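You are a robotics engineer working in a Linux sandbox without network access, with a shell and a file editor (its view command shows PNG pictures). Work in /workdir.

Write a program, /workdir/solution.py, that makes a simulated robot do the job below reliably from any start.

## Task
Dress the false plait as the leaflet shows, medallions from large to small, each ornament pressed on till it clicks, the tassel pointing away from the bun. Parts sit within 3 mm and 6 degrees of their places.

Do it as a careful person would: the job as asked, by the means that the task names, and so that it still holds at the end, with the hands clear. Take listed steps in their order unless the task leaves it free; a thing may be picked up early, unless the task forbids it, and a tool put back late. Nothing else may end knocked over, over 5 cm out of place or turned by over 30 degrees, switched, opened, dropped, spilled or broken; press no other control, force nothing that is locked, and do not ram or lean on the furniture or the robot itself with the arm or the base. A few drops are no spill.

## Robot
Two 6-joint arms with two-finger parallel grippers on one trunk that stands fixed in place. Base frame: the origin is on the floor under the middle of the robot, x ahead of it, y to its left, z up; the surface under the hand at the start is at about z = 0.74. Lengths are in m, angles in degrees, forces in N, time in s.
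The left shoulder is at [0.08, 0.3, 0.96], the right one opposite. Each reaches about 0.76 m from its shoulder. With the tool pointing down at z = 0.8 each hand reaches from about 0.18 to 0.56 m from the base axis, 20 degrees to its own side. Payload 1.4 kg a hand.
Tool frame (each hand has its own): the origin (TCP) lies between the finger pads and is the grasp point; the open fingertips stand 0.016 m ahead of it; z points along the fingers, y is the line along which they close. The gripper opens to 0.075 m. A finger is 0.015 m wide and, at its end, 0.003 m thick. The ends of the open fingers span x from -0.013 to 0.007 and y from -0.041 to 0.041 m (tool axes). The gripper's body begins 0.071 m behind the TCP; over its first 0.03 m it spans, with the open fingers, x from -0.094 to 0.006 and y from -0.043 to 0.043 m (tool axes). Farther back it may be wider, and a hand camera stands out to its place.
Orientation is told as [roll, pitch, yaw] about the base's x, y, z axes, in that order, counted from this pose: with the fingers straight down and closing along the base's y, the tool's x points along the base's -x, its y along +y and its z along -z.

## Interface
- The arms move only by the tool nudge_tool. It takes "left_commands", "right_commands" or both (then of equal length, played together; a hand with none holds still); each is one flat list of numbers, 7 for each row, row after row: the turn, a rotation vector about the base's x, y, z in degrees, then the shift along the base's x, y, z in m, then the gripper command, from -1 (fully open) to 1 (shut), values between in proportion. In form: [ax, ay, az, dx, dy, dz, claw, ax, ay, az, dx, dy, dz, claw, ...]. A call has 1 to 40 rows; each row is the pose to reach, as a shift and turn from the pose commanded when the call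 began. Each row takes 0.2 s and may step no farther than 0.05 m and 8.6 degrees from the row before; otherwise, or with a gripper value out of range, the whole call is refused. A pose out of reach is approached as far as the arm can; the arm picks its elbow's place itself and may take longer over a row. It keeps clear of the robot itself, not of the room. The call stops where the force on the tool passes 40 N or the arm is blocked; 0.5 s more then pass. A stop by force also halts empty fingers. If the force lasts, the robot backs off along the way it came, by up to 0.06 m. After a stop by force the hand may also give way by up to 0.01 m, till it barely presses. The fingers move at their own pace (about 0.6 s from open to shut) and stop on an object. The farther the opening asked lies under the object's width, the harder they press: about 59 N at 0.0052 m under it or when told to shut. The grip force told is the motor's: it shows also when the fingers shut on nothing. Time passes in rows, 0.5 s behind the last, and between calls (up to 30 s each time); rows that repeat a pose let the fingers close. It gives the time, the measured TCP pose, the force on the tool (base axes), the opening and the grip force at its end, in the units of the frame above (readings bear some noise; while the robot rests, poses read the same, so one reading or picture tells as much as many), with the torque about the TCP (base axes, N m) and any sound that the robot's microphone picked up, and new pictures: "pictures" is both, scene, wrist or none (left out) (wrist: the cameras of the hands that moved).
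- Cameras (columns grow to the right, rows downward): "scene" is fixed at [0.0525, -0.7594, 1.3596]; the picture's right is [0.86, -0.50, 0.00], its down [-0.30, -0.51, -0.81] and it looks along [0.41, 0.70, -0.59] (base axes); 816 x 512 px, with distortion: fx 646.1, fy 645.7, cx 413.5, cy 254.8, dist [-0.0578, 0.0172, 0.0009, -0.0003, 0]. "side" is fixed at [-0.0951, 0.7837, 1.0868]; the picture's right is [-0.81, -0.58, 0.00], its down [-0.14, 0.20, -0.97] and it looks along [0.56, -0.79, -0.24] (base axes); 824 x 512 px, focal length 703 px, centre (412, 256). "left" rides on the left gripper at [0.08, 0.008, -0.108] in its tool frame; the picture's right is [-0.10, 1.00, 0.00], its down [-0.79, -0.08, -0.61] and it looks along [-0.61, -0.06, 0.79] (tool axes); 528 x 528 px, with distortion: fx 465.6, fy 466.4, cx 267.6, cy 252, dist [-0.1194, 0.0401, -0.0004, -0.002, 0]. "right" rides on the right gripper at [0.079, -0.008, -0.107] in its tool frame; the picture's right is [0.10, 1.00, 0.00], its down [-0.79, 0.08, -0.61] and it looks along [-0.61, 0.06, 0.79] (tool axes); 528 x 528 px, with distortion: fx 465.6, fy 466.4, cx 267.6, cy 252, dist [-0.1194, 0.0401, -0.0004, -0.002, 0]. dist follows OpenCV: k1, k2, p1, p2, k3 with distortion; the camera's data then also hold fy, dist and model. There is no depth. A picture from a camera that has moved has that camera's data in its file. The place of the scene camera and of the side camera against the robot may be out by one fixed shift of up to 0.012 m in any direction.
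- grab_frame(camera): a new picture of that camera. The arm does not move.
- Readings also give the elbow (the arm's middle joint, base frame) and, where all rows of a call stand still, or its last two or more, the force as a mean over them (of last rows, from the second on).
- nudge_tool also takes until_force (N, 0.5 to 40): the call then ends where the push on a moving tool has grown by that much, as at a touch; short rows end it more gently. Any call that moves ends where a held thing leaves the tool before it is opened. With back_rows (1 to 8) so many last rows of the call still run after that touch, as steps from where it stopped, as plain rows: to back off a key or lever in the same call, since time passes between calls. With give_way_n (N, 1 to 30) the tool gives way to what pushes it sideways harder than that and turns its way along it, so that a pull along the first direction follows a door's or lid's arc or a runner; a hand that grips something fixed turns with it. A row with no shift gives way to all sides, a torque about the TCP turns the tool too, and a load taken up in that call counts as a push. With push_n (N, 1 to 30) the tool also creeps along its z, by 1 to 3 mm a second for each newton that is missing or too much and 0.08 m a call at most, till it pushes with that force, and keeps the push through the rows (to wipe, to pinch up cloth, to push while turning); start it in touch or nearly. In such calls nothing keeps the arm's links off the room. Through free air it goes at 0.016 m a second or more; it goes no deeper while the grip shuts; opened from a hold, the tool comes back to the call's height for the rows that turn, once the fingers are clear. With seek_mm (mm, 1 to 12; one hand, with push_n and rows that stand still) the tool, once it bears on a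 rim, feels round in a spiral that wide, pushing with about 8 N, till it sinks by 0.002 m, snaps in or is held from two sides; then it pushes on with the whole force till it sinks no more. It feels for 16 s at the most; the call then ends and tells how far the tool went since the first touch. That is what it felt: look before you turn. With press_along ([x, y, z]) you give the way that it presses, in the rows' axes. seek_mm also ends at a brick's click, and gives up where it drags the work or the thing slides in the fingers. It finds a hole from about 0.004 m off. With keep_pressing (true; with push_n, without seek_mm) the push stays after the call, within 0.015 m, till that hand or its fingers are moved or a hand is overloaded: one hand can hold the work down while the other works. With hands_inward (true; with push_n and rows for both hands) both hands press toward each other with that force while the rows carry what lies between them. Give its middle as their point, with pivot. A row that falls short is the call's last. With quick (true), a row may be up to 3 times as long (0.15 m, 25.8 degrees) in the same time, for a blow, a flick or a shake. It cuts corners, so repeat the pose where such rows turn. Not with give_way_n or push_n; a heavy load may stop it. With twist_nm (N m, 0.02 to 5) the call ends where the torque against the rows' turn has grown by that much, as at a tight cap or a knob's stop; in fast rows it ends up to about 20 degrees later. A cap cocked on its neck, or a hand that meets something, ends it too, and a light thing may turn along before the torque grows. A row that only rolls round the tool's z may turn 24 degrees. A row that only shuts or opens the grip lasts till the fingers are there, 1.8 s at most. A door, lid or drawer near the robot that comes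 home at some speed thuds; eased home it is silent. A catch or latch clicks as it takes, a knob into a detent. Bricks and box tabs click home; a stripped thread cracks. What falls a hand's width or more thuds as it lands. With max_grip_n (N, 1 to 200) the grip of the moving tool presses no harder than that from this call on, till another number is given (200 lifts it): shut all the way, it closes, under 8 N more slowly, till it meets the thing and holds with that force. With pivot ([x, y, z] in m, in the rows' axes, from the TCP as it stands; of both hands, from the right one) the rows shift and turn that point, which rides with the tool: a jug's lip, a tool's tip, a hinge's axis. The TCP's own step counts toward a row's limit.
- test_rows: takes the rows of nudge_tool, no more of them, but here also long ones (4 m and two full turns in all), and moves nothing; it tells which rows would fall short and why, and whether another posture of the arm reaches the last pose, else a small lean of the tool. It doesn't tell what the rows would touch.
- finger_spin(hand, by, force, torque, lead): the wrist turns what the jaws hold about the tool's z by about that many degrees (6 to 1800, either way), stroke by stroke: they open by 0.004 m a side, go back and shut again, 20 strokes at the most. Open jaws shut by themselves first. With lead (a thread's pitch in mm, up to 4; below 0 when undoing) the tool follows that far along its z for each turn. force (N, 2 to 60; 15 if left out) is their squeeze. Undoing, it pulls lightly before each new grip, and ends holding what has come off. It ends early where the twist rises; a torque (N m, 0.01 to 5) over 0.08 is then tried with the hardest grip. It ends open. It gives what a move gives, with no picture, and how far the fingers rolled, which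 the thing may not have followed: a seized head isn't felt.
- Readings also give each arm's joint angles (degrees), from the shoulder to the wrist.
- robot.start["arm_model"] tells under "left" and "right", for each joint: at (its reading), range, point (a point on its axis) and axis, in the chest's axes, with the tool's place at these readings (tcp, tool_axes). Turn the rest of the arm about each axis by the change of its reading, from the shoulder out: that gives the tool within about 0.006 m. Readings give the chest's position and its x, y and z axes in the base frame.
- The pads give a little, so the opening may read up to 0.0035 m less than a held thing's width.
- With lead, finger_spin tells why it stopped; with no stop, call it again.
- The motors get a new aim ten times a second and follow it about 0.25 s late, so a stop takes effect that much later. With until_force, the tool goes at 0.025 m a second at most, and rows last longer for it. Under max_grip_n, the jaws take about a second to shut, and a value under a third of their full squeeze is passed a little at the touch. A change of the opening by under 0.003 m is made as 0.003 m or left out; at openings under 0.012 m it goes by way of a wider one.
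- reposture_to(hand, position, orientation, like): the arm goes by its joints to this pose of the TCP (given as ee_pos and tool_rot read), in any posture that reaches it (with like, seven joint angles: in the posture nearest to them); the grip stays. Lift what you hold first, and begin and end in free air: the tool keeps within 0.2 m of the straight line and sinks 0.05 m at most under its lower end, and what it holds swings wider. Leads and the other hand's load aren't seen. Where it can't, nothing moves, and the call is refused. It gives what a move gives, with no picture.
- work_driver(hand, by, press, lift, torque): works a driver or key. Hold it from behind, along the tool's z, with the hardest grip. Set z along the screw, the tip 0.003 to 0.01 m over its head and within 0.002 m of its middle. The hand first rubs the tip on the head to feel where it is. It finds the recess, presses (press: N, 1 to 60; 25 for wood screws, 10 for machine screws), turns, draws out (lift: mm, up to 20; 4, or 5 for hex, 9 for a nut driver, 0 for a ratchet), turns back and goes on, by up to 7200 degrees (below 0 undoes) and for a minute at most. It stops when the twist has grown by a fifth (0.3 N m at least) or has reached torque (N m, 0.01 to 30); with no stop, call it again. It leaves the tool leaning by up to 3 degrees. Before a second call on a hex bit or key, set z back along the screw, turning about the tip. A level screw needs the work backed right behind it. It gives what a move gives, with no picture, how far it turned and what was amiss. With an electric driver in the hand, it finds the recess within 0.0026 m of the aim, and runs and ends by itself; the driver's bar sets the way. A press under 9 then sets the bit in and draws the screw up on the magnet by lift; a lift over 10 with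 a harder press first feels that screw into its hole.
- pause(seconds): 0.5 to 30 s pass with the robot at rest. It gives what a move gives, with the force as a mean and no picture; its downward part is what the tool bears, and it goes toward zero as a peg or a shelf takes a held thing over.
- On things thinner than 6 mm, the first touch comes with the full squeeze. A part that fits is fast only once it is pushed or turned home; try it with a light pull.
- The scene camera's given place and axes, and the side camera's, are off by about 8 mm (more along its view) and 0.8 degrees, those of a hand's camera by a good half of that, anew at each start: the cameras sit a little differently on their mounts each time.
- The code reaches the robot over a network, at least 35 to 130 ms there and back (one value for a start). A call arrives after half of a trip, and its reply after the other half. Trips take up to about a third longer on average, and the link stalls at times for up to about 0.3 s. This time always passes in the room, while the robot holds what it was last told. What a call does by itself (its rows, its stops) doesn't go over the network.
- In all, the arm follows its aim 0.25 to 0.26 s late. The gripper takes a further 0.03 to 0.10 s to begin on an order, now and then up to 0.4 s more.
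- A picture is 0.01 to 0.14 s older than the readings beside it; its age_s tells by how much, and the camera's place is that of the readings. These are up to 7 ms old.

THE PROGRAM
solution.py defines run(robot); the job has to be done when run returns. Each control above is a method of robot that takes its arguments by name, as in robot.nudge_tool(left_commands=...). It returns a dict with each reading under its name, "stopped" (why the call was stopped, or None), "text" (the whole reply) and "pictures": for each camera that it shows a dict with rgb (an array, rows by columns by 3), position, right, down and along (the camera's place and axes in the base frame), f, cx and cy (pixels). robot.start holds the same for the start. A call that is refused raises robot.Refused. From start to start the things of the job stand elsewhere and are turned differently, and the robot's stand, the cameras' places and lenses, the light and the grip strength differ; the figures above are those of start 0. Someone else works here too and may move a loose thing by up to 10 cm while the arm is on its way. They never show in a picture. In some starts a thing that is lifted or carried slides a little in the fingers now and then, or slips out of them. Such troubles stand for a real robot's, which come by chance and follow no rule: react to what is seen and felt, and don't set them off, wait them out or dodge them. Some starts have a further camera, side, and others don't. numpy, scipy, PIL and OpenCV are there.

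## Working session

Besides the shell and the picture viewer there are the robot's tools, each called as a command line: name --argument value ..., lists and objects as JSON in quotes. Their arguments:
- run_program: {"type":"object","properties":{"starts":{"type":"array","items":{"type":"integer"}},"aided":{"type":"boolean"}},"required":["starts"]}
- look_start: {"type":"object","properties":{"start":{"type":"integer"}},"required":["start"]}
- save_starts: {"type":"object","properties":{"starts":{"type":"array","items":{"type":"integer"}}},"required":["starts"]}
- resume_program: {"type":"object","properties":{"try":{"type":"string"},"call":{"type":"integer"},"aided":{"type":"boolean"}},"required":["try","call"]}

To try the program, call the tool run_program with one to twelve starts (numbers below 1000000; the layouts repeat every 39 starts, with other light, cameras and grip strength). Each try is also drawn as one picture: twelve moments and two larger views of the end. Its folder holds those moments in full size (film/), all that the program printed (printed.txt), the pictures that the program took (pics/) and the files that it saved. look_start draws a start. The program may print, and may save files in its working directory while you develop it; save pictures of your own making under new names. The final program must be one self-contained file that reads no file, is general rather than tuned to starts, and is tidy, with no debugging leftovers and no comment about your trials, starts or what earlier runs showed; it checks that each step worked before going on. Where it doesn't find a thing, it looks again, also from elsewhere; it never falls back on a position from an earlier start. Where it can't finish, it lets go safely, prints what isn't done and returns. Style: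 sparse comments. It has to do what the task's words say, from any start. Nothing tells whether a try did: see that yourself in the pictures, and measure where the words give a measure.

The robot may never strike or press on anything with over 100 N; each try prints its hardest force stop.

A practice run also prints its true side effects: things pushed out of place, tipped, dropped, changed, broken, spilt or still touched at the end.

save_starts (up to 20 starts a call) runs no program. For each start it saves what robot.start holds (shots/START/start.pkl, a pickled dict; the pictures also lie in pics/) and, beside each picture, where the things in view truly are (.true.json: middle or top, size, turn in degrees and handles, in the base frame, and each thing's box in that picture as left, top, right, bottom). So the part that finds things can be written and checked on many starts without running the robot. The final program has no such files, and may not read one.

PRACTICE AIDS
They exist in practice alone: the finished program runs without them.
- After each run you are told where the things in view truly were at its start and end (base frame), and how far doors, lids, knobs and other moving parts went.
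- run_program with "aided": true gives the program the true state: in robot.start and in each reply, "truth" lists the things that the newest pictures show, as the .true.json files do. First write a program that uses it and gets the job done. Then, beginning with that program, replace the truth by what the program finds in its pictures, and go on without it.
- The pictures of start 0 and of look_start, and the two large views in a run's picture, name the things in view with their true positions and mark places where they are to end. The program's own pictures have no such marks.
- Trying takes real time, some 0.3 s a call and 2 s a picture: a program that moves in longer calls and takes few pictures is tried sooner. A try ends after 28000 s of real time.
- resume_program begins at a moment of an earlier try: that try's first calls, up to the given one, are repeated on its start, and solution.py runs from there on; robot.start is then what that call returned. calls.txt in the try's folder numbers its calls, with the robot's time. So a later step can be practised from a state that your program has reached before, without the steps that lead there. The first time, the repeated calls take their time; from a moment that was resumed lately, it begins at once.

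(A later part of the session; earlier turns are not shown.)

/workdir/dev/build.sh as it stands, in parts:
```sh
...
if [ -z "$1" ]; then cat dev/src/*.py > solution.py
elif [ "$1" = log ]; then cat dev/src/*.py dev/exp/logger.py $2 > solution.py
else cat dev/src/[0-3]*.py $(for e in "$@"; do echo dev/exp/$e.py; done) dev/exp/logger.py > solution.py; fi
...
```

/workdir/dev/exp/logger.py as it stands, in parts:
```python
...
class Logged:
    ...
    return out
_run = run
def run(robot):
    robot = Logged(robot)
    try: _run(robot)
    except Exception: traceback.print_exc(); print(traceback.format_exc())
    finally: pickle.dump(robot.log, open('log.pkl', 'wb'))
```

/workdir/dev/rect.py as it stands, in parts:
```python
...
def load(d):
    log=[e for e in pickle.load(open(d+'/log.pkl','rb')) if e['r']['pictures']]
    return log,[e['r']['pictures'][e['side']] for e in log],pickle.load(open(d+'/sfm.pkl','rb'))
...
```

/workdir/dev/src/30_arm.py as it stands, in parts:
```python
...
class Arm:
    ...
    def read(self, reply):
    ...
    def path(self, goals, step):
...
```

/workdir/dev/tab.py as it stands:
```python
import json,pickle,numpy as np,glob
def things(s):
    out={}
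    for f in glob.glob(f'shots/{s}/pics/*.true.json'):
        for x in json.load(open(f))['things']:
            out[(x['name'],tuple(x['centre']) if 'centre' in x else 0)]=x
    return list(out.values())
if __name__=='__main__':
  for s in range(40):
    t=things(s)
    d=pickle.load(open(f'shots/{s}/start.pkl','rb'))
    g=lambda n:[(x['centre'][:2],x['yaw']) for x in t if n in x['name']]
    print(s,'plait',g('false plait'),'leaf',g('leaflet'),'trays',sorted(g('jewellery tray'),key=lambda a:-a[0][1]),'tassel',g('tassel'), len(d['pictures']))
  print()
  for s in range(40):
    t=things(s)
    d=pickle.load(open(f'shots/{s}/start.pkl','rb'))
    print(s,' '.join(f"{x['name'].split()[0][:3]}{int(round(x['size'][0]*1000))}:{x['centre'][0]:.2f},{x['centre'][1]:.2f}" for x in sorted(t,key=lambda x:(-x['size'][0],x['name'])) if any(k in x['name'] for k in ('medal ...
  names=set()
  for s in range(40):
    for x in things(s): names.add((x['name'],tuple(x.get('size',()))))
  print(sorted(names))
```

run_program --starts '[0,5,14,7]' --aided true

```text
start 0: the program ran to its end; ended at 288 s after 186 calls; force stops 0; side effects: none; picture: runs/010_start0/film.png
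truly, at the start (base frame, m): false plait middle [0.355, 0.006, 0.759], turned -93.0 degrees; large head jewel middle [0.461, -0.395, 0.75], turned -90.0 degrees; sun ornament middle [0.414, 0.293, 0.75], turned -89.0 degrees; moon ornament middle [0.374, -0.31, 0.75], turned -90.0 degrees; large medallion middle [0.499, 0.382, 0.75], turned -89.0 degrees; large medallion middle [0.501, 0.297, 0.75], turned -89.0 degrees; medium medallion middle [0.466, -0.31, 0.75], turned -90.0 degrees; small medallion middle [0.412, 0.383, 0.75], turned -89.0 degrees; small medallion middle [0.455, 0.339, 0.75], turned -89.0 degrees; plait tassel middle [0.381, -0.388, 0.754], turned -90.0 degrees; jewellery tray middle [0.458, 0.339, 0.745], turned -89.0 degrees; jewellery tray middle [0.421, -0.355, 0.745], turned -90.0 degrees; school bottle middle [0.318, -0.63, 0.813], turned -90.0 degrees; plait leaflet middle [0.572, -0.026, 0.873], turned -90.0 degrees; folded uniform t-shirt middle [0.19, 0.655, 0.771], turned -89.0 degrees; folded uniform t-shirt middle [0.193, 0.659, 0.75], turned -91.0 degrees
truly, at the end (base frame, m): false plait middle [0.355, 0.006, 0.759], turned -93.0 degrees; large head jewel middle [0.456, -0.395, 0.75], turned -90.0 degrees; sun ornament middle [0.408, 0.294, 0.75], turned -89.0 degrees; moon ornament middle [0.368, -0.308, 0.75], turned -90.0 degrees; large medallion middle [0.497, 0.382, 0.75], turned -89.0 degrees; large medallion middle [0.499, 0.296, 0.75], turned -89.0 degrees; medium medallion middle [0.461, -0.311, 0.75], turned -90.0 degrees; small medallion middle [0.413, 0.349, 0.75], turned -89.0 degrees; small medallion middle [0.452, 0.337, 0.75], turned -89.0 degrees; plait tassel middle [0.372, -0.386, 0.754], turned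 -85.0 degrees; jewellery tray middle [0.421, -0.354, 0.745], turned -90.0 degrees; jewellery tray middle [0.458, 0.338, 0.745], turned -89.0 degrees; school bottle middle [0.318, -0.63, 0.813], turned -90.0 degrees; plait leaflet middle [0.572, -0.026, 0.873], turned -90.0 degrees; bottle leaflet middle [0.517, -0.76, 0.873], turned -90.0 degrees; folded uniform t-shirt middle [0.19, 0.655, 0.771], turned -89.0 degrees
 2.93 -1.01 -2.72] 44
  learn [-0.28  0.07 -0.37] [1.15 0.55 0.55] [ 0.   -0.06 -0.2   2.85 -0.99 -2.74] 48
  learn [-0.4  -0.49 -0.1 ] [1.16 0.64 0.6 ] [ 0.   -0.03 -0.22  2.83 -1.08 -2.76] 45
down [402.29 290.8  751.88] [-3.1   0.46  1.65  0.11  0.52  0.03] F [-4.2 -0.8  3.8] gap 52.7 {'time_s': 137.6}
shut sun [402.59 290.93 752.08] [-2.8   0.56  1.85  0.21  0.53  0.05] F [-2.7  0.2  1.9] gap 27.8 {'time_s': 138.9}
mount [  3.89  -0.41 -12.62] [array([  3.81,  -0.44, -12.57]), array([  3.9 ,  -0.41, -12.58])]
  learn [ 2.75  2.36 -1.82] [1.12 0.48 0.47] [ 0.   -0.1  -0.33 -0.74  2.36 -0.78] 46
  learn [-0.93  0.24  0.27] [1.05 0.38 0.39] [ 0.   -0.01 -0.36 -0.6   2.58 -0.55] 45
  learn [ 0.15 -0.19 -0.33] [1.05 0.4  0.4 ] [ 0.    0.   -0.4  -0.73  2.63 -0.33] 44
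down [ 464.16 -387.41  751.08] [-5.37  0.75  1.1   0.01  0.64 -0.05] F [-3.   2.   1.6] gap 75.0 {'time_s': 173.3}
shut head jewel [ 464.47 -387.82  751.38] [-5.07  0.34  1.4   0.01  0.63 -0.05] F [-1.5  0.7  0.3] gap 49.0 {'time_s': 174.7}
  learn [ 4.78 -1.26  1.79] [1.49 1.06 1.05] [ 0.    0.44 -1.42 -0.17  2.45 -0.63] 48
  learn [2.62 0.18 1.4 ] [1.23 0.71 0.82] [ 0.    0.41 -1.58  0.08  2.5  -0.44] 42
  learn [ 1.57 -1.19  1.4 ] [1.23 0.88 1.  ] [ 0.    0.34 -1.54  0.23  2.28 -0.74] 37
down [ 380.95 -302.71  751.23] [-5.77 -0.18  2.55 -0.22  1.21 -0.38] F [-1.1  0.2  3.3] gap 52.7 {'time_s': 203.9}
shut moon [ 381.5  -302.6   751.37] [-5.26 -0.09  2.68 -0.12  1.01 -0.27] F [-0.8 -0.3  1.8] gap 28.0 {'time_s': 205.3}
  learn [-1.19 -0.3  -0.04] [1.26 0.64 0.62] [ 0.    0.37 -1.46  0.21  2.24 -0.7 ] 47
  learn [-0.94  0.1  -0.39] [1.1  0.48 0.5 ] [ 0.    0.5  -1.56  0.16  2.2  -0.96] 43
  learn [-0.25 -0.39 -0.17] [1.11 0.52 0.51] [ 0.    0.54 -1.6   0.12  2.14 -0.88] 42
down [ 472.16 -303.21  751.52] [-6.43 -1.3   1.4  -0.15  0.83 -0.08] F [-4.1  0.   3. ] gap 60.0 {'time_s': 234.2}
shut third medallion [ 472.57 -303.1   751.65] [-6.03 -1.2   1.52 -0.05  0.74 -0.15] F [-2.5 -0.5  2.7] gap 34.8 {'time_s': 235.6}
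  learn [ 1.15  0.14 -0.34] [1.56 1.05 1.05] [ 0.    0.65 -1.9   0.23  2.24 -0.67] 48
  learn [1.19 0.09 0.65] [1.27 0.74 0.73] [ 0.    0.61 -1.94  0.33  2.2  -0.85] 48
  learn [ 0.77 -0.19  0.24] [1.27 0.83 0.86] [ 0.    0.55 -1.93  0.37  2.16 -0.94] 44
down [ 387.91 -358.54  752.  ] [-4.64  1.57  2.51  0.04  0.95  0.02] F [-1.3 -0.3  2.9] gap 50.8 {'time_s': 267.4}
shut tassel [ 390.   -358.96  752.13] [-2.64  1.17  2.64 -0.03  0.55 -0.04] F [0.  0.6 0.7] gap 24.8 {'time_s': 268.8}

start 5: the program ran to its end; ended at 293 s after 186 calls; force stops 0; side effects: none; picture: runs/010_start5/film.png
truly, at the start (base frame, m): false plait middle [0.357, 0.052, 0.759], turned -87.0 degrees; large head jewel middle [0.418, -0.347, 0.75], turned -97.0 degrees; sun ornament middle [0.412, 0.368, 0.75], turned -89.0 degrees; moon ornament middle [0.341, -0.252, 0.75], turned -97.0 degrees; large medallion middle [0.497, 0.456, 0.75], turned -89.0 degrees; large medallion middle [0.5, 0.371, 0.75], turned -89.0 degrees; medium medallion middle [0.433, -0.263, 0.75], turned -97.0 degrees; small medallion middle [0.41, 0.458, 0.75], turned -89.0 degrees; small medallion middle [0.453, 0.414, 0.75], turned -89.0 degrees; plait tassel middle [0.339, -0.33, 0.754], turned -97.0 degrees; jewellery tray middle [0.383, -0.302, 0.745], turned -97.0 degrees; school bottle middle [0.318, -0.58, 0.813], turned -90.0 degrees; folded uniform t-shirt middle [0.19, 0.705, 0.771], turned -89.0 degrees; drinking spout middle [0.168, -0.53, 0.755], turned 90.0 degrees; screw lid middle [0.223, -0.595, 0.761], turned 90.0 degrees; folded uniform t-shirt middle [0.193, 0.709, 0.75], turned -91.0 degrees
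truly, at the end (base frame, m): false plait middle [0.357, 0.052, 0.759], turned -87.0 degrees; large head jewel middle [0.414, -0.351, 0.75], turned -97.0 degrees; sun ornament middle [0.408, 0.364, 0.75], turned -88.0 degrees; moon ornament middle [0.337, -0.256, 0.75], turned -98.0 degrees; large medallion middle [0.496, 0.453, 0.75], turned -88.0 degrees; large medallion middle [0.499, 0.367, 0.75], turned -88.0 degrees; medium medallion middle [0.43, -0.268, 0.75], turned -98.0 degrees; small medallion middle [0.408, 0.453, 0.75], turned -88.0 degrees; small medallion middle [0.45, 0.408, 0.75], turned -88.0 degrees; plait tassel middle [0.329, -0.336, 0.754], turned -90.0 degrees; jewellery tray middle [0.385, -0.309, 0.745], turned -97.0 degrees; jewellery tray middle [0.457, 0.413, 0.745], turned -88.0 degrees; school bottle middle [0.318, -0.58, 0.813], turned -90.0 degrees; drinking spout middle [0.168, -0.53, 0.755], turned 90.0 degrees; screw lid middle [0.223, -0.595, 0.761], turned 90.0 degrees; dust cap middle [0.118, -0.605, 0.764], turned 90.0 degrees
21  3.53 -0.42  2.  ] 44
  learn [-0.15  0.27  0.13] [1.15 0.61 0.58] [ 0.    0.21 -0.19  3.53 -0.35  2.03] 45
  learn [ 0.31 -0.24  0.32] [1.17 0.7  0.64] [ 0.    0.2  -0.19  3.6  -0.4   1.96] 44
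down [396.48 361.82 751.88] [-4.45 -2.49  2.21 -0.36  0.69  0.14] F [-1.5 -0.9  1.9] gap 52.8 {'time_s': 140.3}
shut sun [396.48 362.87 751.95] [-4.45 -1.49  2.28 -0.07  0.68  0.11] F [-2.7 -0.9  1. ] gap 27.8 {'time_s': 141.8}
mount [ 1.27 -5.64 -3.82] [array([ 2.82, -7.31, -8.94]), array([ 1.22, -5.61, -3.73])]
  learn [ 5.21  1.12 -3.35] [1.13 0.53 0.5 ] [ 0.   -0.31 -0.79 -1.87  1.35 -0.28] 45
  learn [-1.2   0.65 -0.26] [1.05 0.4  0.39] [ 0.   -0.06 -0.94 -2.02  1.69 -0.69] 47
  learn [-1.11 -0.53 -0.14] [1.05 0.43 0.41] [ 0.    0.16 -1.13 -2.11  1.5  -0.64] 45
down [ 428.67 -341.35  751.2 ] [-5.13  1.25  0.74 -0.02  0.94 -0.18] F [-2.   1.   2.6] gap 75.0 {'time_s': 177.4}
shut head jewel [ 428.79 -341.14  751.23] [-5.02  1.44  0.77  0.07  0.84 -0.16] F [-0.2 -0.7  0.1] gap 48.5 {'time_s': 178.8}
  learn [ 4.04 -0.9   2.47] [1.54 1.17 1.13] [ 0.    0.44 -1.74 -1.71  1.45 -0.77] 46
  learn [2.97 0.07 2.  ] [1.22 0.79 0.75] [ 0.    0.39 -1.85 -1.37  1.56 -0.4 ] 46
  learn [ 1.33 -1.96  1.32] [1.22 0.88 0.86] [ 0.    0.35 -1.8  -1.16  1.26 -0.95] 43
down [ 352.72 -250.29  751.73] [-4.9  -2.32  2.97 -0.32  1.35 -0.2 ] F [ 1.7 -0.3  4.1] gap 52.5 {'time_s': 208.4}
shut moon [ 353.57 -249.32  751.71] [-4.08 -1.44  2.95  0.08  1.16 -0.17] F [ 0.4 -0.5  1.4] gap 27.7 {'time_s': 209.9}
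  learn [ 0.06 -0.03 -0.19] [1.27 0.69 0.65] [ 0.    0.35 -1.81 -1.2   1.26 -0.94] 45
  learn [-0.03  0.85 -0.3 ] [1.1  0.49 0.49] [ 0.    0.36 -1.84 -1.26  1.33 -1.46] 44
  learn [-0.78 -0.4  -0.28] [1.1  0.54 0.51] [ 0.    0.48 -1.94 -1.3   1.27 -1.37] 44
down [ 446.55 -260.98  751.61] [-4.04  0.49  1.19 -0.12  0.91 -0.12] F [-0.9 -1.   3.2] gap 59.7 {'time_s': 239.4}
shut third medallion [ 447.27 -260.55  751.76] [-3.35  0.87  1.34  0.17  0.81 -0.13] F [-1.4  0.   0.7] gap 34.6 {'time_s': 240.8}
  learn [ 0.71 -0.32 -0.79] [1.56 1.13 1.13] [ 0.    0.58 -2.17 -1.25  1.27 -1.3 ] 48
  learn [ 0.44 -0.35  0.05] [1.25 0.77 0.77] [ 0.    0.57 -2.19 -1.24  1.22 -1.36] 48
  learn [ 0.55  0.12 -0.14] [1.26 0.85 0.85] [ 0.    0.51 -2.18 -1.24  1.24 -1.34] 48
down [ 353.68 -308.81  751.47] [-6.11  0.03  1.76 -0.11  1.21 -0.25] F [-2.4  0.4  4.3] gap 50.4 {'time_s': 272.7}
shut tassel [ 354.31 -308.92  751.7 ] [-5.51 -0.08  2.   -0.08  1.07 -0.25] F [-1.2  0.1  2.3] gap 24.8 {'time_s': 274.2}

start 14: the program ran to its end; ended at 290 s after 186 calls; force stops 0; side effects: none; picture: runs/010_start14/film.png
truly, at the start (base frame, m): false plait middle [0.316, -0.002, 0.759], turned -91.0 degrees; large head jewel middle [0.386, -0.408, 0.75], turned -92.0 degrees; sun ornament middle [0.283, 0.307, 0.75], turned -86.0 degrees; moon ornament middle [0.301, -0.32, 0.75], turned -92.0 degrees; large medallion middle [0.364, 0.4, 0.75], turned -86.0 degrees; large medallion middle [0.37, 0.315, 0.75], turned -86.0 degrees; medium medallion middle [0.393, -0.323, 0.75], turned -92.0 degrees; small medallion middle [0.277, 0.397, 0.75], turned -86.0 degrees; small medallion middle [0.322, 0.355, 0.75], turned -86.0 degrees; plait tassel middle [0.306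, -0.398, 0.754], turned -92.0 degrees; jewellery tray middle [0.347, -0.367, 0.745], turned -92.0 degrees; jewellery tray middle [0.325, 0.355, 0.745], turned -86.0 degrees; school bottle middle [0.268, -0.63, 0.813], turned -90.0 degrees; plait leaflet middle [0.533, 0.015, 0.873], turned -90.0 degrees; dust cap middle [0.068, -0.655, 0.764], turned 90.0 degrees; bottle leaflet middle [0.467, -0.76, 0.873], turned -90.0 degrees
truly, at the end (base frame, m): false plait middle [0.316, -0.002, 0.759], turned -91.0 degrees; large head jewel middle [0.381, -0.405, 0.75], turned -92.0 degrees; sun ornament middle [0.276, 0.307, 0.75], turned -86.0 degrees; moon ornament middle [0.294, -0.318, 0.75], turned -92.0 degrees; large medallion middle [0.359, 0.395, 0.75], turned -86.0 degrees; large medallion middle [0.366, 0.314, 0.75], turned -86.0 degrees; medium medallion middle [0.388, -0.324, 0.75], turned -92.0 degrees; small medallion middle [0.272, 0.392, 0.75], turned -86.0 degrees; small medallion middle [0.317, 0.353, 0.75], turned -86.0 degrees; plait tassel middle [0.296, -0.397, 0.754], turned -88.0 degrees; jewellery tray middle [0.347, -0.368, 0.745], turned -92.0 degrees; jewellery tray middle [0.325, 0.354, 0.745], turned -86.0 degrees; school bottle middle [0.268, -0.63, 0.813], turned -90.0 degrees; dust cap middle [0.068, -0.655, 0.764], turned 90.0 degrees; folded uniform t-shirt middle [0.14, 0.655, 0.771], turned -89.0 degrees; plait leaflet middle [0.533, 0.015, 0.873], turned -90.0 degrees
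 2.05 -0.88 -0.53] 44
  learn [-0.9   1.06 -0.24] [1.18 0.78 0.7 ] [ 0.    0.27 -0.36  1.96 -0.73 -0.56] 43
  learn [ 0.46 -0.89 -1.14] [1.24 0.9  0.79] [ 0.    0.11 -0.32  1.83 -0.83 -0.54] 40
down [271.22 307.22 750.76] [-6.62 -0.84  0.83 -0.14  1.07 -0.15] F [-3.4 -1.3  3.7] gap 52.8 {'time_s': 139.2}
shut sun [271.64 307.84 751.25] [-6.22 -0.25  1.32 -0.04  0.97 -0.04] F [-1.5  0.3 -0.2] gap 28.0 {'time_s': 140.7}
mount [ 3.66 -4.12 -0.21] [array([ 3.61, -4.08, -0.31]), array([ 3.65, -4.12, -0.21])]
  learn [-1.47  1.85  3.66] [1.14 0.65 0.6 ] [ 0.   -0.29  0.73  3.06  0.52 -0.3 ] 43
  learn [-2.61  0.86  0.88] [1.05 0.41 0.41] [ 0.   -0.12  0.84  3.59  0.98 -0.04] 45
  learn [-0.68  0.14 -0.  ] [1.06 0.48 0.44] [ 0.   -0.01  0.77  3.58  1.03 -0.02] 39
down [ 363.25 -402.68  750.53] [-3.59  0.3   0.21  0.25  0.75 -0.16] F [-1.2  0.2  0.4] gap 74.9 {'time_s': 176.1}
shut head jewel [ 363.26 -403.05  750.73] [-3.58 -0.08  0.41  0.26  0.75 -0.16] F [-0.5  0.1  0.6] gap 49.0 {'time_s': 177.5}
  learn [ 3.5  -0.8   0.33] [1.46 1.35 1.35] [ 0.    0.61 -0.42  4.1   0.99 -0.09] 45
  learn [ 0.8  -0.9   0.59] [1.22 0.75 0.82] [ 0.    0.71 -0.61  4.23  0.81 -0.23] 40
  learn [ 0.72 -2.02  1.11] [1.23 0.92 0.93] [ 0.    0.75 -0.62  4.33  0.49 -0.78] 39
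down [ 282.02 -317.86  750.78] [-5.22 -1.01  1.55 -0.25  1.16 -0.31] F [-3.  -0.1  4.5] gap 52.8 {'time_s': 206.4}
shut moon [ 282.63 -316.85  751.06] [-4.63 -0.04  1.83 -0.05  1.07 -0.2 ] F [-0.6  0.3  2.8] gap 28.0 {'time_s': 207.8}
  learn [ 1.58 -0.34  0.25] [1.25 0.85 0.81] [ 0.    0.6  -0.58  4.35  0.46 -0.77] 45
  learn [-0.88  0.4   0.34] [1.1  0.52 0.51] [ 0.    0.71 -0.61  4.45  0.57 -0.73] 42
  learn [ 0.26 -0.54  0.22] [1.11 0.6  0.55] [ 0.    0.69 -0.58  4.48  0.47 -0.74] 44
down [ 373.73 -321.64  750.87] [-5.12  0.19  1.15 -0.01  0.99 -0.04] F [-2.2  0.9  2.2] gap 59.8 {'time_s': 237.4}
shut third medallion [ 374.15 -321.48  751.04] [-4.72  0.37  1.31 -0.12  0.89 -0.06] F [-1.6  0.5  0.1] gap 35.0 {'time_s': 238.7}
  learn [ 0.85 -0.78 -1.51] [1.5  1.28 1.28] [ 0.    0.76 -0.76  4.48  0.45 -0.73] 48
  learn [ 0.22 -0.87  0.23] [1.32 0.86 0.84] [ 0.    0.75 -0.72  4.46  0.33 -0.9 ] 45
  learn [ 0.1  -0.31  0.02] [1.26 0.9  0.89] [ 0.    0.76 -0.72  4.46  0.28 -0.97] 48
down [ 284.1  -374.29  751.16] [-7.12  0.95  1.25  0.16  1.1  -0.15] F [-3.3  0.1  5.1] gap 50.8 {'time_s': 270.5}
shut tassel [ 286.83 -375.07  751.14] [-4.52  0.17  1.24  0.08  0.47 -0.19] F [-1.1 -0.3  0.6] gap 24.8 {'time_s': 271.9}

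start 7: the program ran to its end; ended at 283 s after 186 calls; force stops 0; side effects: none; picture: runs/010_start7/film.png
truly, at the start (base frame, m): false plait middle [0.405, -0.094, 0.759], turned -90.0 degrees; large head jewel middle [0.509, -0.507, 0.75], turned -93.0 degrees; sun ornament middle [0.425, 0.214, 0.75], turned -93.0 degrees; moon ornament middle [0.427, -0.417, 0.75], turned -93.0 degrees; large medallion middle [0.517, 0.297, 0.75], turned -93.0 degrees; large medallion middle [0.513, 0.212, 0.75], turned -93.0 degrees; medium medallion middle [0.519, -0.422, 0.75], turned -93.0 degrees; small medallion middle [0.43, 0.304, 0.75], turned -93.0 degrees; small medallion middle [0.47, 0.257, 0.75], turned -93.0 degrees; plait tassel middle [0.43, -0.496, 0.754], turned -93.0 degrees; folded uniform t-shirt middle [0.19, 0.555, 0.771], turned -89.0 degrees; folded uniform t-shirt middle [0.193, 0.559, 0.75], turned -91.0 degrees; jewellery tray middle [0.471, -0.465, 0.745], turned -93.0 degrees; school bottle middle [0.318, -0.73, 0.813], turned -90.0 degrees; drinking spout middle [0.168, -0.68, 0.755], turned 90.0 degrees; screw lid middle [0.223, -0.745, 0.761], turned 90.0 degrees
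truly, at the end (base frame, m): false plait middle [0.405, -0.094, 0.759], turned -90.0 degrees; large head jewel middle [0.51, -0.501, 0.75], turned -93.0 degrees; sun ornament middle [0.421, 0.216, 0.75], turned -93.0 degrees; moon ornament middle [0.423, -0.416, 0.75], turned -94.0 degrees; large medallion middle [0.515, 0.296, 0.75], turned -93.0 degrees; large medallion middle [0.512, 0.212, 0.75], turned -93.0 degrees; medium medallion middle [0.518, -0.42, 0.75], turned -94.0 degrees; small medallion middle [0.426, 0.302, 0.75], turned -93.0 degrees; small medallion middle [0.464, 0.228, 0.75], turned -98.0 degrees; plait tassel middle [0.424, -0.494, 0.754], turned -87.0 degrees; jewellery tray middle [0.473, -0.465, 0.745], turned -93.0 degrees; jewellery tray middle [0.473, 0.256, 0.745], turned -93.0 degrees; school bottle middle [0.318, -0.73, 0.813], turned -90.0 degrees; drinking spout middle [0.168, -0.68, 0.755], turned 90.0 degrees; screw lid middle [0.223, -0.745, 0.761], turned 90.0 degrees; plait leaflet middle [0.592, -0.1, 0.873], turned -90.0 degrees
-4.17  0.23  1.91 -0.04  0.75 -0.3 ] F [-2.4  0.1  3.2] gap 49.8 {'time_s': 104.8}
shut fifth medallion [446.47 221.42 752.18] [-2.03  0.31  2.55 -0.06  0.25 -0.21] F [0.3 0.1 1.7] gap 24.8 {'time_s': 106.2}
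  learn [-0.21 -0.19 -1.09] [1.26 0.84 0.78] [ 0.   -0.1   0.15  4.18 -1.32  2.68] 45
  learn [-1.39  0.18 -0.41] [1.12 0.51 0.52] [ 0.   -0.04  0.2   4.09 -1.26  2.64] 47
  learn [-0.07 -0.52  0.12] [1.14 0.61 0.57] [ 0.   -0.03  0.2   4.08 -1.39  2.53] 45
down [406.16 207.4  751.99] [-3.42 -1.35  2.01 -0.    0.6  -0.36] F [-2.5  1.1  2.1] gap 52.5 {'time_s': 134.5}
shut sun [406.69 207.72 752.06] [-2.91 -1.06  2.08  0.09  0.5  -0.23] F [-1.4  0.3  1.4] gap 27.9 {'time_s': 135.9}
mount [ 0.57 -7.37  0.88] [None, array([ 0.59, -7.37,  0.9 ])]
  learn [ 1.76 -1.84 -0.56] [1.09 0.45 0.5 ] [ 0.    0.06 -0.32 -0.84 -1.13  0.68] 39
miss head jewel 0.04
miss head jewel 0.035
down [ 509.57 -511.47  751.81] [-4.93  0.94  1.63 -0.09  0.31 -0.25] F [-4.4  3.6  1.9] gap 75.0 {'time_s': 170.3}
shut head jewel [ 511.82 -511.98  753.46] [-2.73  0.45  3.25 -0.19  0.01 -0.19] F [-4.4  2.6  0.9] gap 48.7 {'time_s': 171.7}
  learn [ 5.28 -1.26  2.05] [1.36 0.86 0.84] [ 0.    0.16 -1.09  0.03 -1.76  0.41] 48
  learn [ 1.03  0.12 -1.59] [1.15 0.6  0.63] [ 0.    0.18 -1.19 -0.54 -1.94 -0.58] 40
  learn [ 1.03 -1.61  2.15] [1.16 0.69 0.77] [ 0.    0.11 -1.12 -0.23 -2.67 -1.03] 39
down [ 431.69 -426.62  752.17] [-4.31  0.5   3.24 -0.27  0.8  -0.32] F [-2.4  1.6  3.8] gap 52.5 {'time_s': 200.5}
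shut moon [ 432.83 -427.86  752.33] [-3.23 -0.71  3.38 -0.45  0.51 -0.27] F [-2.2  1.6  2.3] gap 27.7 {'time_s': 201.8}
  learn [-0.87 -0.02  0.16] [1.17 0.57 0.55] [ 0.    0.14 -1.08 -0.19 -2.68 -1.02] 42
miss third medallion 0.04
miss third medallion 0.035
down [ 522.46 -430.79  752.75] [-3.46 -0.48  2.49 -0.05  0.49 -0.18] F [-2.6  1.2  2.1] gap 59.6 {'time_s': 230.4}
shut third medallion [ 523.06 -431.31  752.87] [-2.87 -0.98  2.61 -0.13  0.39 -0.12] F [-1.  -0.4  0.1] gap 34.7 {'time_s': 231.8}
  learn [-0.7   0.52 -1.37] [1.33 0.85 0.85] [ 0.    0.16 -1.09 -0.24 -2.31 -0.28] 48
  learn [ 0.46 -0.15  0.08] [1.2  0.72 0.64] [ 0.    0.12 -1.07 -0.25 -2.34 -0.31] 37
  learn [-0.66 -0.23 -1.34] [1.18 0.7  0.76] [ 0.    0.25 -1.22 -0.38 -2.25 -0.03] 40
down [ 434.06 -481.15  752.87] [-1.58  1.42  2.46  0.42  0.02 -0.19] F [-2.4  1.2  1.6] gap 50.6 {'time_s': 263.2}
shut tassel [ 432.91 -480.63  752.64] [-2.68  1.92  2.22  0.56  0.27 -0.19] F [-3.1  3.1  0.3] gap 24.8 {'time_s': 264.7}
```

```bash
cd /workdir && python3 - <<'EOF'
s=open('dev/exp/logger.py').read()
a=s.index('_run = run')
s=s[:a]+'''_run = run
def run(robot):
    import contextlib
    robot = Logged(robot); err = ''
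    with open('out.txt', 'w') as f, contextlib.redirect_stdout(f):
        try: _run(robot)
        except Exception: err = traceback.format_exc(); print(err)
        finally: pickle.dump(robot.log, open('log.pkl', 'wb'))
    print(err[-400:] or ''.join(l for l in open('out.txt') if l[0].isupper())[-300:])
'''
open('dev/exp/logger.py','w').write(s)
EOF
cat > dev/t6.py <<'EOF'
import sys;sys.path.insert(0,'dev')
from t3 import *
M=[]
for s in (0,5,7,14):
    log=pickle.load(open(f'runs/010_start{s}/log.pkl','rb'))
    for i,(n,tag,kw) in enumerate(log):
        if n=='note' and tag=='move' and not (i+1<len(log) and log[i+1][1]=='contact'):
            M.append(dict(kw,s=s))
pickle.dump(M,open('dev/moves.pkl','wb'))
for s in (0,5,7,14):
  for side in ('left','right'):
    L=[m for m in M if m['s']==s and m['side']==side]
    D=np.degrees([m['path'][-1]-m['path'][0] for m in L]); lead=np.degrees([m['peak']-m['q'] for m in L])
    print(s,side)
    for j in range(6):
        o=''
        for lo,hi in ((-99,-3),(-3,-.6),(-.6,-.1),(.1,.6),(.6,3),(3,99)):
            k=(D[:,j]>lo)&(D[:,j]<hi)
            o+=' %5.2f±%.2f(%2d)'%(lead[k,j].mean(),lead[k,j].std(),k.sum()) if k.sum() else ' '*15
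        print('  ',j,o)
EOF
python3 dev/t6.py
```

```text
0 left
   0  -0.58±0.04( 5) -0.59±0.19( 6) -0.63±0.09(11)  0.56±0.10(10)  0.57±0.11( 5)  0.64±0.12( 5)
   1  -1.52±0.22(18) -1.47±1.14( 5) -1.56±0.12(10)  1.28±0.08( 3)  1.60±0.13( 6)  1.42±0.17( 9)
   2  -1.09±0.32(16) -0.84±0.40(10) -1.09±0.27( 7)  0.51±0.08( 3)  0.80±0.52( 7)  0.80±0.41(12)
   3  -1.24±0.24(12) -0.81±1.13( 5) -1.20±0.26( 6)  1.04±0.25( 8)  1.34±0.15( 4)  1.28±0.33(19)
   4  -1.07±0.13( 7) -1.12±0.11( 3) -0.91±0.08( 5)  0.96±0.06( 9)  0.97±0.09( 4)  1.08±0.09( 7)
   5  -0.97±0.26( 7) -0.49±0.00( 1) -0.87±0.14(15)  0.93±0.13( 7)  0.79±0.08( 3)  1.12±0.11( 7)
0 right
   0  -0.57±0.10( 2) -0.49±0.07( 6) -0.53±0.14(12)  0.53±0.16( 6)  0.56±0.10( 5)  0.66±0.09( 5)
   1  -1.50±0.34(15) -2.00±0.09( 6) -1.69±0.09( 6)  1.36±0.20( 3)  1.44±0.20( 2)  1.45±0.22(12)
   2  -1.14±0.42(13) -0.87±0.40( 5) -0.79±0.27( 8)  0.20±0.81( 3)  0.78±0.15( 5)  0.91±0.19(10)
   3  -1.59±0.17( 9) -1.55±0.29( 2) -1.39±0.13( 6)  0.94±0.00( 1)  1.33±0.21( 5)  1.46±0.24(19)
   4  -1.12±0.10( 6) -1.04±0.19( 2) -1.01±0.06( 6)  1.00±0.09( 7)  0.96±0.23( 2)  0.69±0.79( 6)
   5  -1.22±0.16( 7) -0.90±0.00( 1) -0.91±0.17( 7)  0.97±0.17(11)  1.01±0.10( 3)  1.09±0.09( 7)
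5 left
   0  -0.39±0.13( 7) -0.47±0.11( 7) -0.53±0.03( 4)  0.63±0.13( 6)  0.59±0.10( 8)  0.64±0.07( 5)
   1  -1.32±0.63(17) -0.98±1.25( 6) -0.81±1.23( 7)  1.48±0.10( 7)  1.52±0.09( 6)  1.58±0.15( 8)
   2  -1.15±0.32(14) -1.13±0.23(16) -1.36±0.00( 1)  0.61±0.09( 5)  0.39±0.82( 7)  0.76±0.26(12)
   3  -1.35±0.27(12) -0.52±1.28( 9) -1.17±0.06( 4)  1.18±0.12( 5)  1.05±0.30( 5)  1.47±0.22(18)
   4  -0.84±0.75( 8) -0.85±0.61( 4) -0.95±0.04( 4)  1.04±0.11(19)  1.02±0.12( 5)  1.18±0.10( 8)
   5  -1.20±0.12( 7) -0.85±0.12( 2) -0.96±0.12(16)  0.81±0.10( 8)  0.96±0.00( 1)  0.95±0.08( 9)
5 right
   0  -0.60±0.10( 3) -0.60±0.13( 8) -0.65±0.04( 5)  0.60±0.09(13)  0.58±0.10( 4)  0.57±0.02( 4)
   1  -1.28±0.23(15) -1.80±0.18( 6) -1.59±0.16( 7)  1.31±0.14( 2)                 1.11±0.19(14)
   2  -1.19±0.17(14) -1.13±0.24( 4) -0.72±0.28( 8)  0.96±0.36( 5)  0.62±0.20( 3)  1.05±0.24(11)
   3  -1.76±0.27( 9) -1.72±0.32( 2) -1.47±0.06( 3)  1.24±0.05( 2)  1.36±0.26( 9)  1.35±0.25(17)
   4  -0.99±0.09( 5) -0.94±0.05( 6) -0.91±0.06( 6)  0.87±0.06( 2)  0.77±0.25( 4)  0.74±0.49( 6)
   5  -1.09±0.14( 6) -0.90±0.13( 3) -0.93±0.16( 8)  0.98±0.10(11)  0.84±0.00( 1)  1.19±0.11( 7)
7 left
   0  -0.54±0.09( 7) -0.57±0.08( 7) -0.54±0.28( 6)  0.64±0.15( 9)  0.64±0.09( 7)  0.63±0.10( 2)
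   1  -1.57±0.30(17) -1.62±0.88( 8) -1.34±0.73(11)  1.37±0.01( 2)  1.61±0.05( 3)  1.42±0.21(11)
   2  -1.13±0.37(18) -0.99±0.40(12) -1.19±0.04( 2)  0.66±0.22( 5)  0.72±0.21( 5)  0.81±0.21(12)
   3  -1.21±0.27(11) -1.08±0.30( 4) -0.92±0.32( 5)  1.04±0.20( 6)  1.12±0.23( 4)  1.30±0.29(23)
   4  -0.97±0.84( 7) -1.28±0.14( 5) -1.09±0.13(19)  0.97±0.11( 8)  1.29±0.12( 4)  1.17±0.12( 7)
   5  -1.15±0.06( 6) -1.04±0.06( 3) -0.95±0.14(12)  0.86±0.23(11)  0.99±0.10( 2)  1.10±0.14( 9)
7 right
   0  -0.55±0.11( 4) -0.55±0.05( 7) -0.62±0.14( 9)  0.61±0.06( 8)  0.56±0.05( 8)  0.61±0.13( 3)
   1  -1.57±0.29(13) -1.72±0.26( 6) -1.56±0.09( 8)  1.59±0.08( 3)  1.59±0.25( 4)  1.65±0.24( 9)
   2  -1.24±0.51(13) -1.34±0.53(11) -1.42±0.30( 6)                 0.44±0.24( 4)  0.91±0.48( 9)
   3  -1.43±0.32(10) -1.14±0.24( 2) -0.90±0.11( 4)  1.09±0.28( 6)  1.12±0.25( 5)  1.27±0.31(18)
   4  -1.34±0.11( 7) -1.35±0.08( 3) -1.16±0.08(19)  0.33±1.19( 3)  1.17±0.13( 3)  0.78±1.07( 9)
   5  -1.15±0.16( 8) -0.98±0.01( 2) -0.96±0.14( 7)  0.90±0.13(12)  1.23±0.00( 1)  1.21±0.09( 7)
14 left
   0  -0.46±0.11( 4) -0.61±0.09( 6) -0.45±0.15( 8)  0.58±0.10(17)  0.56±0.10( 6)  0.58±0.06( 3)
   1  -1.34±0.21(18) -1.44±0.71(10) -1.42±0.56(10)  1.12±0.28( 2)  0.97±0.00( 1)  1.16±0.11(12)
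   2  -1.16±0.21(17) -0.98±0.24(11) -1.22±0.11( 3)  0.82±0.13( 4)  0.51±0.86( 6)  0.89±0.25(13)
   3  -1.32±0.14( 8) -1.08±0.32( 4) -1.12±0.19( 4)  1.17±0.14( 7)  1.20±0.16( 7)  1.26±0.22(21)
   4  -0.95±0.10( 8) -0.70±0.37( 2) -0.94±0.08( 5)  0.95±0.08(10)  0.99±0.01( 2)  0.98±0.05( 8)
   5  -1.02±0.17( 8) -0.93±0.15( 4) -0.90±0.16(14)  0.82±0.13( 6)  0.94±0.12( 5)  1.01±0.14( 8)
14 right
   0  -0.66±0.04( 4) -0.59±0.08( 4) -0.55±0.10(10)  0.64±0.10( 8)  0.67±0.11( 6)  0.72±0.22( 3)
   1  -1.44±0.21(16) -1.69±0.35( 9) -1.60±0.10( 6)  0.83±0.00( 1)  1.20±0.03( 2)  1.10±0.13( 9)
   2  -1.03±0.26(12) -0.90±0.19( 8) -1.05±0.22( 6)  0.83±0.19( 4)  0.86±0.02( 3)  0.76±0.19(10)
   3  -1.18±0.22( 8) -1.22±0.14( 4) -0.98±0.03( 2)  1.19±0.14( 7)  1.25±0.15( 5)  1.39±0.23(18)
   4  -1.22±0.08( 7) -1.24±0.00( 1) -1.05±0.09(16)  0.92±0.03( 2)  0.58±0.92( 4)  1.21±0.10( 7)
   5  -1.02±0.20( 7) -0.85±0.18( 3) -0.92±0.10( 6)  0.94±0.09(15)  0.97±0.01( 2)  1.11±0.14( 7)
```

```bash
cd /workdir && cat > dev/t7.py <<'EOF'
import sys;sys.path.insert(0,'dev')
from t3 import *
M=pickle.load(open('dev/moves.pkl','rb'))
for m in [m for m in M if m['s']==0 and m['side']=='left'][1:42]:
    print(np.degrees(m['q'][1:4]).round(1),'D',np.degrees(m['path'][-1]-m['path'][0])[:5],'lead',np.degrees(m['peak']-m['q'])[:5],len(m['path']))
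EOF
python3 dev/t7.py
```

```text
[ 30.6   9.2 -64.6] D [ -2.63  48.83 -29.11   6.12   5.89] lead [-0.77  1.2  -1.41  1.67  1.21] 8
[ 33.2  15.7 -74. ] D [  3.72   2.73   6.43  -9.61 -15.62] lead [ 0.54  1.46  1.1  -1.38 -0.8 ] 9
[ 33.6  14.8 -75.2] D [-3.82  0.88 -1.03 -1.   16.49] lead [-0.54  1.73 -1.32  1.37  0.92] 9
[ 33.8  16.1 -76.6] D [ 0.02 -4.3  -0.98  4.97 -0.09] lead [ 0.05 -1.32 -1.09  1.51 -0.92] 2
[ 25.8  25.9 -85.2] D [ 0.77 -8.53  9.07 -8.56 -2.09] lead [ 0.7  -1.78  0.41 -1.1  -1.26] 4
[ 32.9  14.4 -73.3] D [ -0.49   7.07 -11.18  11.69   1.64] lead [-0.44  1.25 -0.81  0.96  0.88] 3
[ 32.8  15.7 -73.5] D [ 0.23 -0.65  1.28 -0.52 -0.07] lead [ 0.49 -1.89  1.12 -1.46 -0.6 ] 2
[ 32.8  15.2 -73.6] D [-0.2  -0.33 -0.42 -0.18  0.13] lead [-0.71 -1.58 -1.1  -1.25  1.02] 2
[ 32.8  14.4 -73. ] D [-0.37 -0.07 -0.39  0.12  0.21] lead [-0.66 -1.08 -0.78  0.67  1.  ] 2
[ 32.8  15.9 -74. ] D [-0.1  -0.23  1.15 -1.13  0.1 ] lead [-0.61 -1.56  0.79 -1.25  0.9 ] 2
[ 29.7  12.  -67.7] D [-0.09 -8.63 -4.72 13.14  0.06] lead [-0.45 -1.67 -0.48  0.95  0.55] 4
[ 29.6  11.3 -67.5] D [-12.14  -0.62  -0.97   0.66   5.05] lead [-0.6   0.8  -1.47  1.58  1.18] 4
[ 30.6  20.6 -80.4] D [  3.38   1.16   9.24 -13.18 -15.2 ] lead [ 0.67  1.4   1.13 -1.43 -1.15] 9
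[ 32.2  17.5 -77.7] D [-3.55  1.93 -3.21  2.85 15.6 ] lead [-0.53  1.66 -1.34  1.36  1.06] 9
[ 32.6  18.5 -78.8] D [ 0.05 -4.61 -0.55  4.53 -0.19] lead [ 0.35 -1.58 -0.62  0.97 -1.04] 2
[ 24.   29.1 -88.2] D [ 0.03 -8.88  9.52 -9.16 -0.03] lead [ 0.09 -1.54  0.04 -0.91 -0.27] 4
[ 31.2  17.9 -76.4] D [ -0.09   7.73 -11.9   12.29   0.11] lead [-0.49  1.75 -1.8   1.64  0.83] 4
[ 31.2  18.7 -76. ] D [-0.06 -0.11  0.12  0.28 -0.04] lead [-0.29 -1.38  0.44  1.03 -0.3 ] 2
[ 31.2  17.5 -75.3] D [ 0.5  -0.15 -1.13  0.38 -0.16] lead [ 0.62 -1.47 -1.04  0.91 -0.9 ] 3
[ 31.2  18.8 -75.9] D [-0.88 -0.71  1.67 -1.25  0.39] lead [-0.39 -1.98  1.47 -1.9   0.96] 2
[ 31.2  17.4 -75.9] D [ 0.79  0.01 -1.05 -0.08 -0.2 ] lead [ 0.54  0.18 -0.81 -0.91 -0.91] 3
[ 28.3  15.  -70.5] D [-0.1  -8.7  -4.82 13.22  0.01] lead [-0.4  -1.69 -1.    1.69  0.1 ] 4
[ 23.1  18.8 -57. ] D [14.07 -5.62  3.59 13.28 -3.69] lead [ 0.5  -1.75  0.91  0.98 -1.16] 5
[ 23.3  29.3 -69.2] D [  2.17   0.29  10.01 -12.01 -10.66] lead [ 0.65  1.37  0.67 -1.06 -1.06] 9
[ 26.2  25.2 -68.1] D [-6.8   3.09 -4.    1.03 11.29] lead [-0.61  1.53 -1.07  1.16  1.06] 9
[ 26.1  25.9 -69.4] D [ 0.08 -5.01 -0.76  5.08 -0.18] lead [ 0.44 -1.19 -0.06  0.64 -0.91] 2
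[ 16.   34.8 -75.6] D [  0.72 -10.03   8.98  -6.73  -1.52] lead [ 0.57 -1.29  1.25 -1.73 -1.1 ] 3
[ 26.   24.2 -66.5] D [ -1.26  10.08 -10.39   9.01   1.6 ] lead [-0.74  1.34 -0.98  1.03  0.98] 4
[ 26.   24.2 -66.2] D [ 0.38 -0.17 -0.1   0.37 -0.05] lead [ 0.69 -1.45 -1.22  1.27 -0.43] 2
[ 25.8  26.1 -66.8] D [-0.48 -1.04  1.6  -0.67  0.13] lead [-0.58 -2.07  0.86 -1.21  1.01] 2
[ 25.8  25.6 -67.3] D [ 0.07 -0.3  -0.53 -0.28  0.08] lead [ 0.42 -1.67 -1.18 -0.97  0.89] 2
[ 25.7  25.6 -67. ] D [ 0.12 -0.58 -0.05  0.4   0.13] lead [ 0.51 -1.79 -0.57  1.27  0.93] 2
[ 21.7  22.3 -60.1] D [ 0.09 -9.23 -5.55 13.86  0.11] lead [ 0.7  -1.37 -0.68  0.85  0.91] 4
[ 25.   15.6 -63.3] D [-2.63  3.28 -6.17 -3.19  0.02] lead [-0.28  1.25 -0.68 -1.15  0.22] 3
[ 25.7  27.3 -75.7] D [  3.3    1.14  10.59 -12.25 -13.02] lead [ 0.84  1.74  0.09 -1.03 -1.06] 9
[ 28.3  23.1 -73.6] D [-2.97  2.93 -4.44  2.19 13.07] lead [-0.7   1.61 -1.4   1.27  1.  ] 9
[ 29.2  23.1 -75.1] D [ 0.04 -4.68 -0.96  5.16 -0.08] lead [ 0.08 -1.83 -0.49  1.55 -0.77] 2
[ 19.6  32.7 -82.5] D [ 0.35 -9.95  9.1  -7.17 -1.03] lead [ 0.62 -1.66  0.66 -0.96 -1.  ] 4
[ 27.8  22.4 -72.2] D [ -0.42   8.21 -10.22  10.38   0.99] lead [-0.55  1.34 -1.01  1.27  0.91] 4
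[ 27.8  22.3 -71.9] D [ 0.25  0.04 -0.32  0.59 -0.07] lead [ 0.68  0.53 -1.46  1.43 -0.67] 2
[ 27.7  22.9 -71.9] D [ 0.13 -0.25  0.62 -0.36 -0.07] lead [ 0.59 -1.46  1.22 -1.45 -0.71] 2
```

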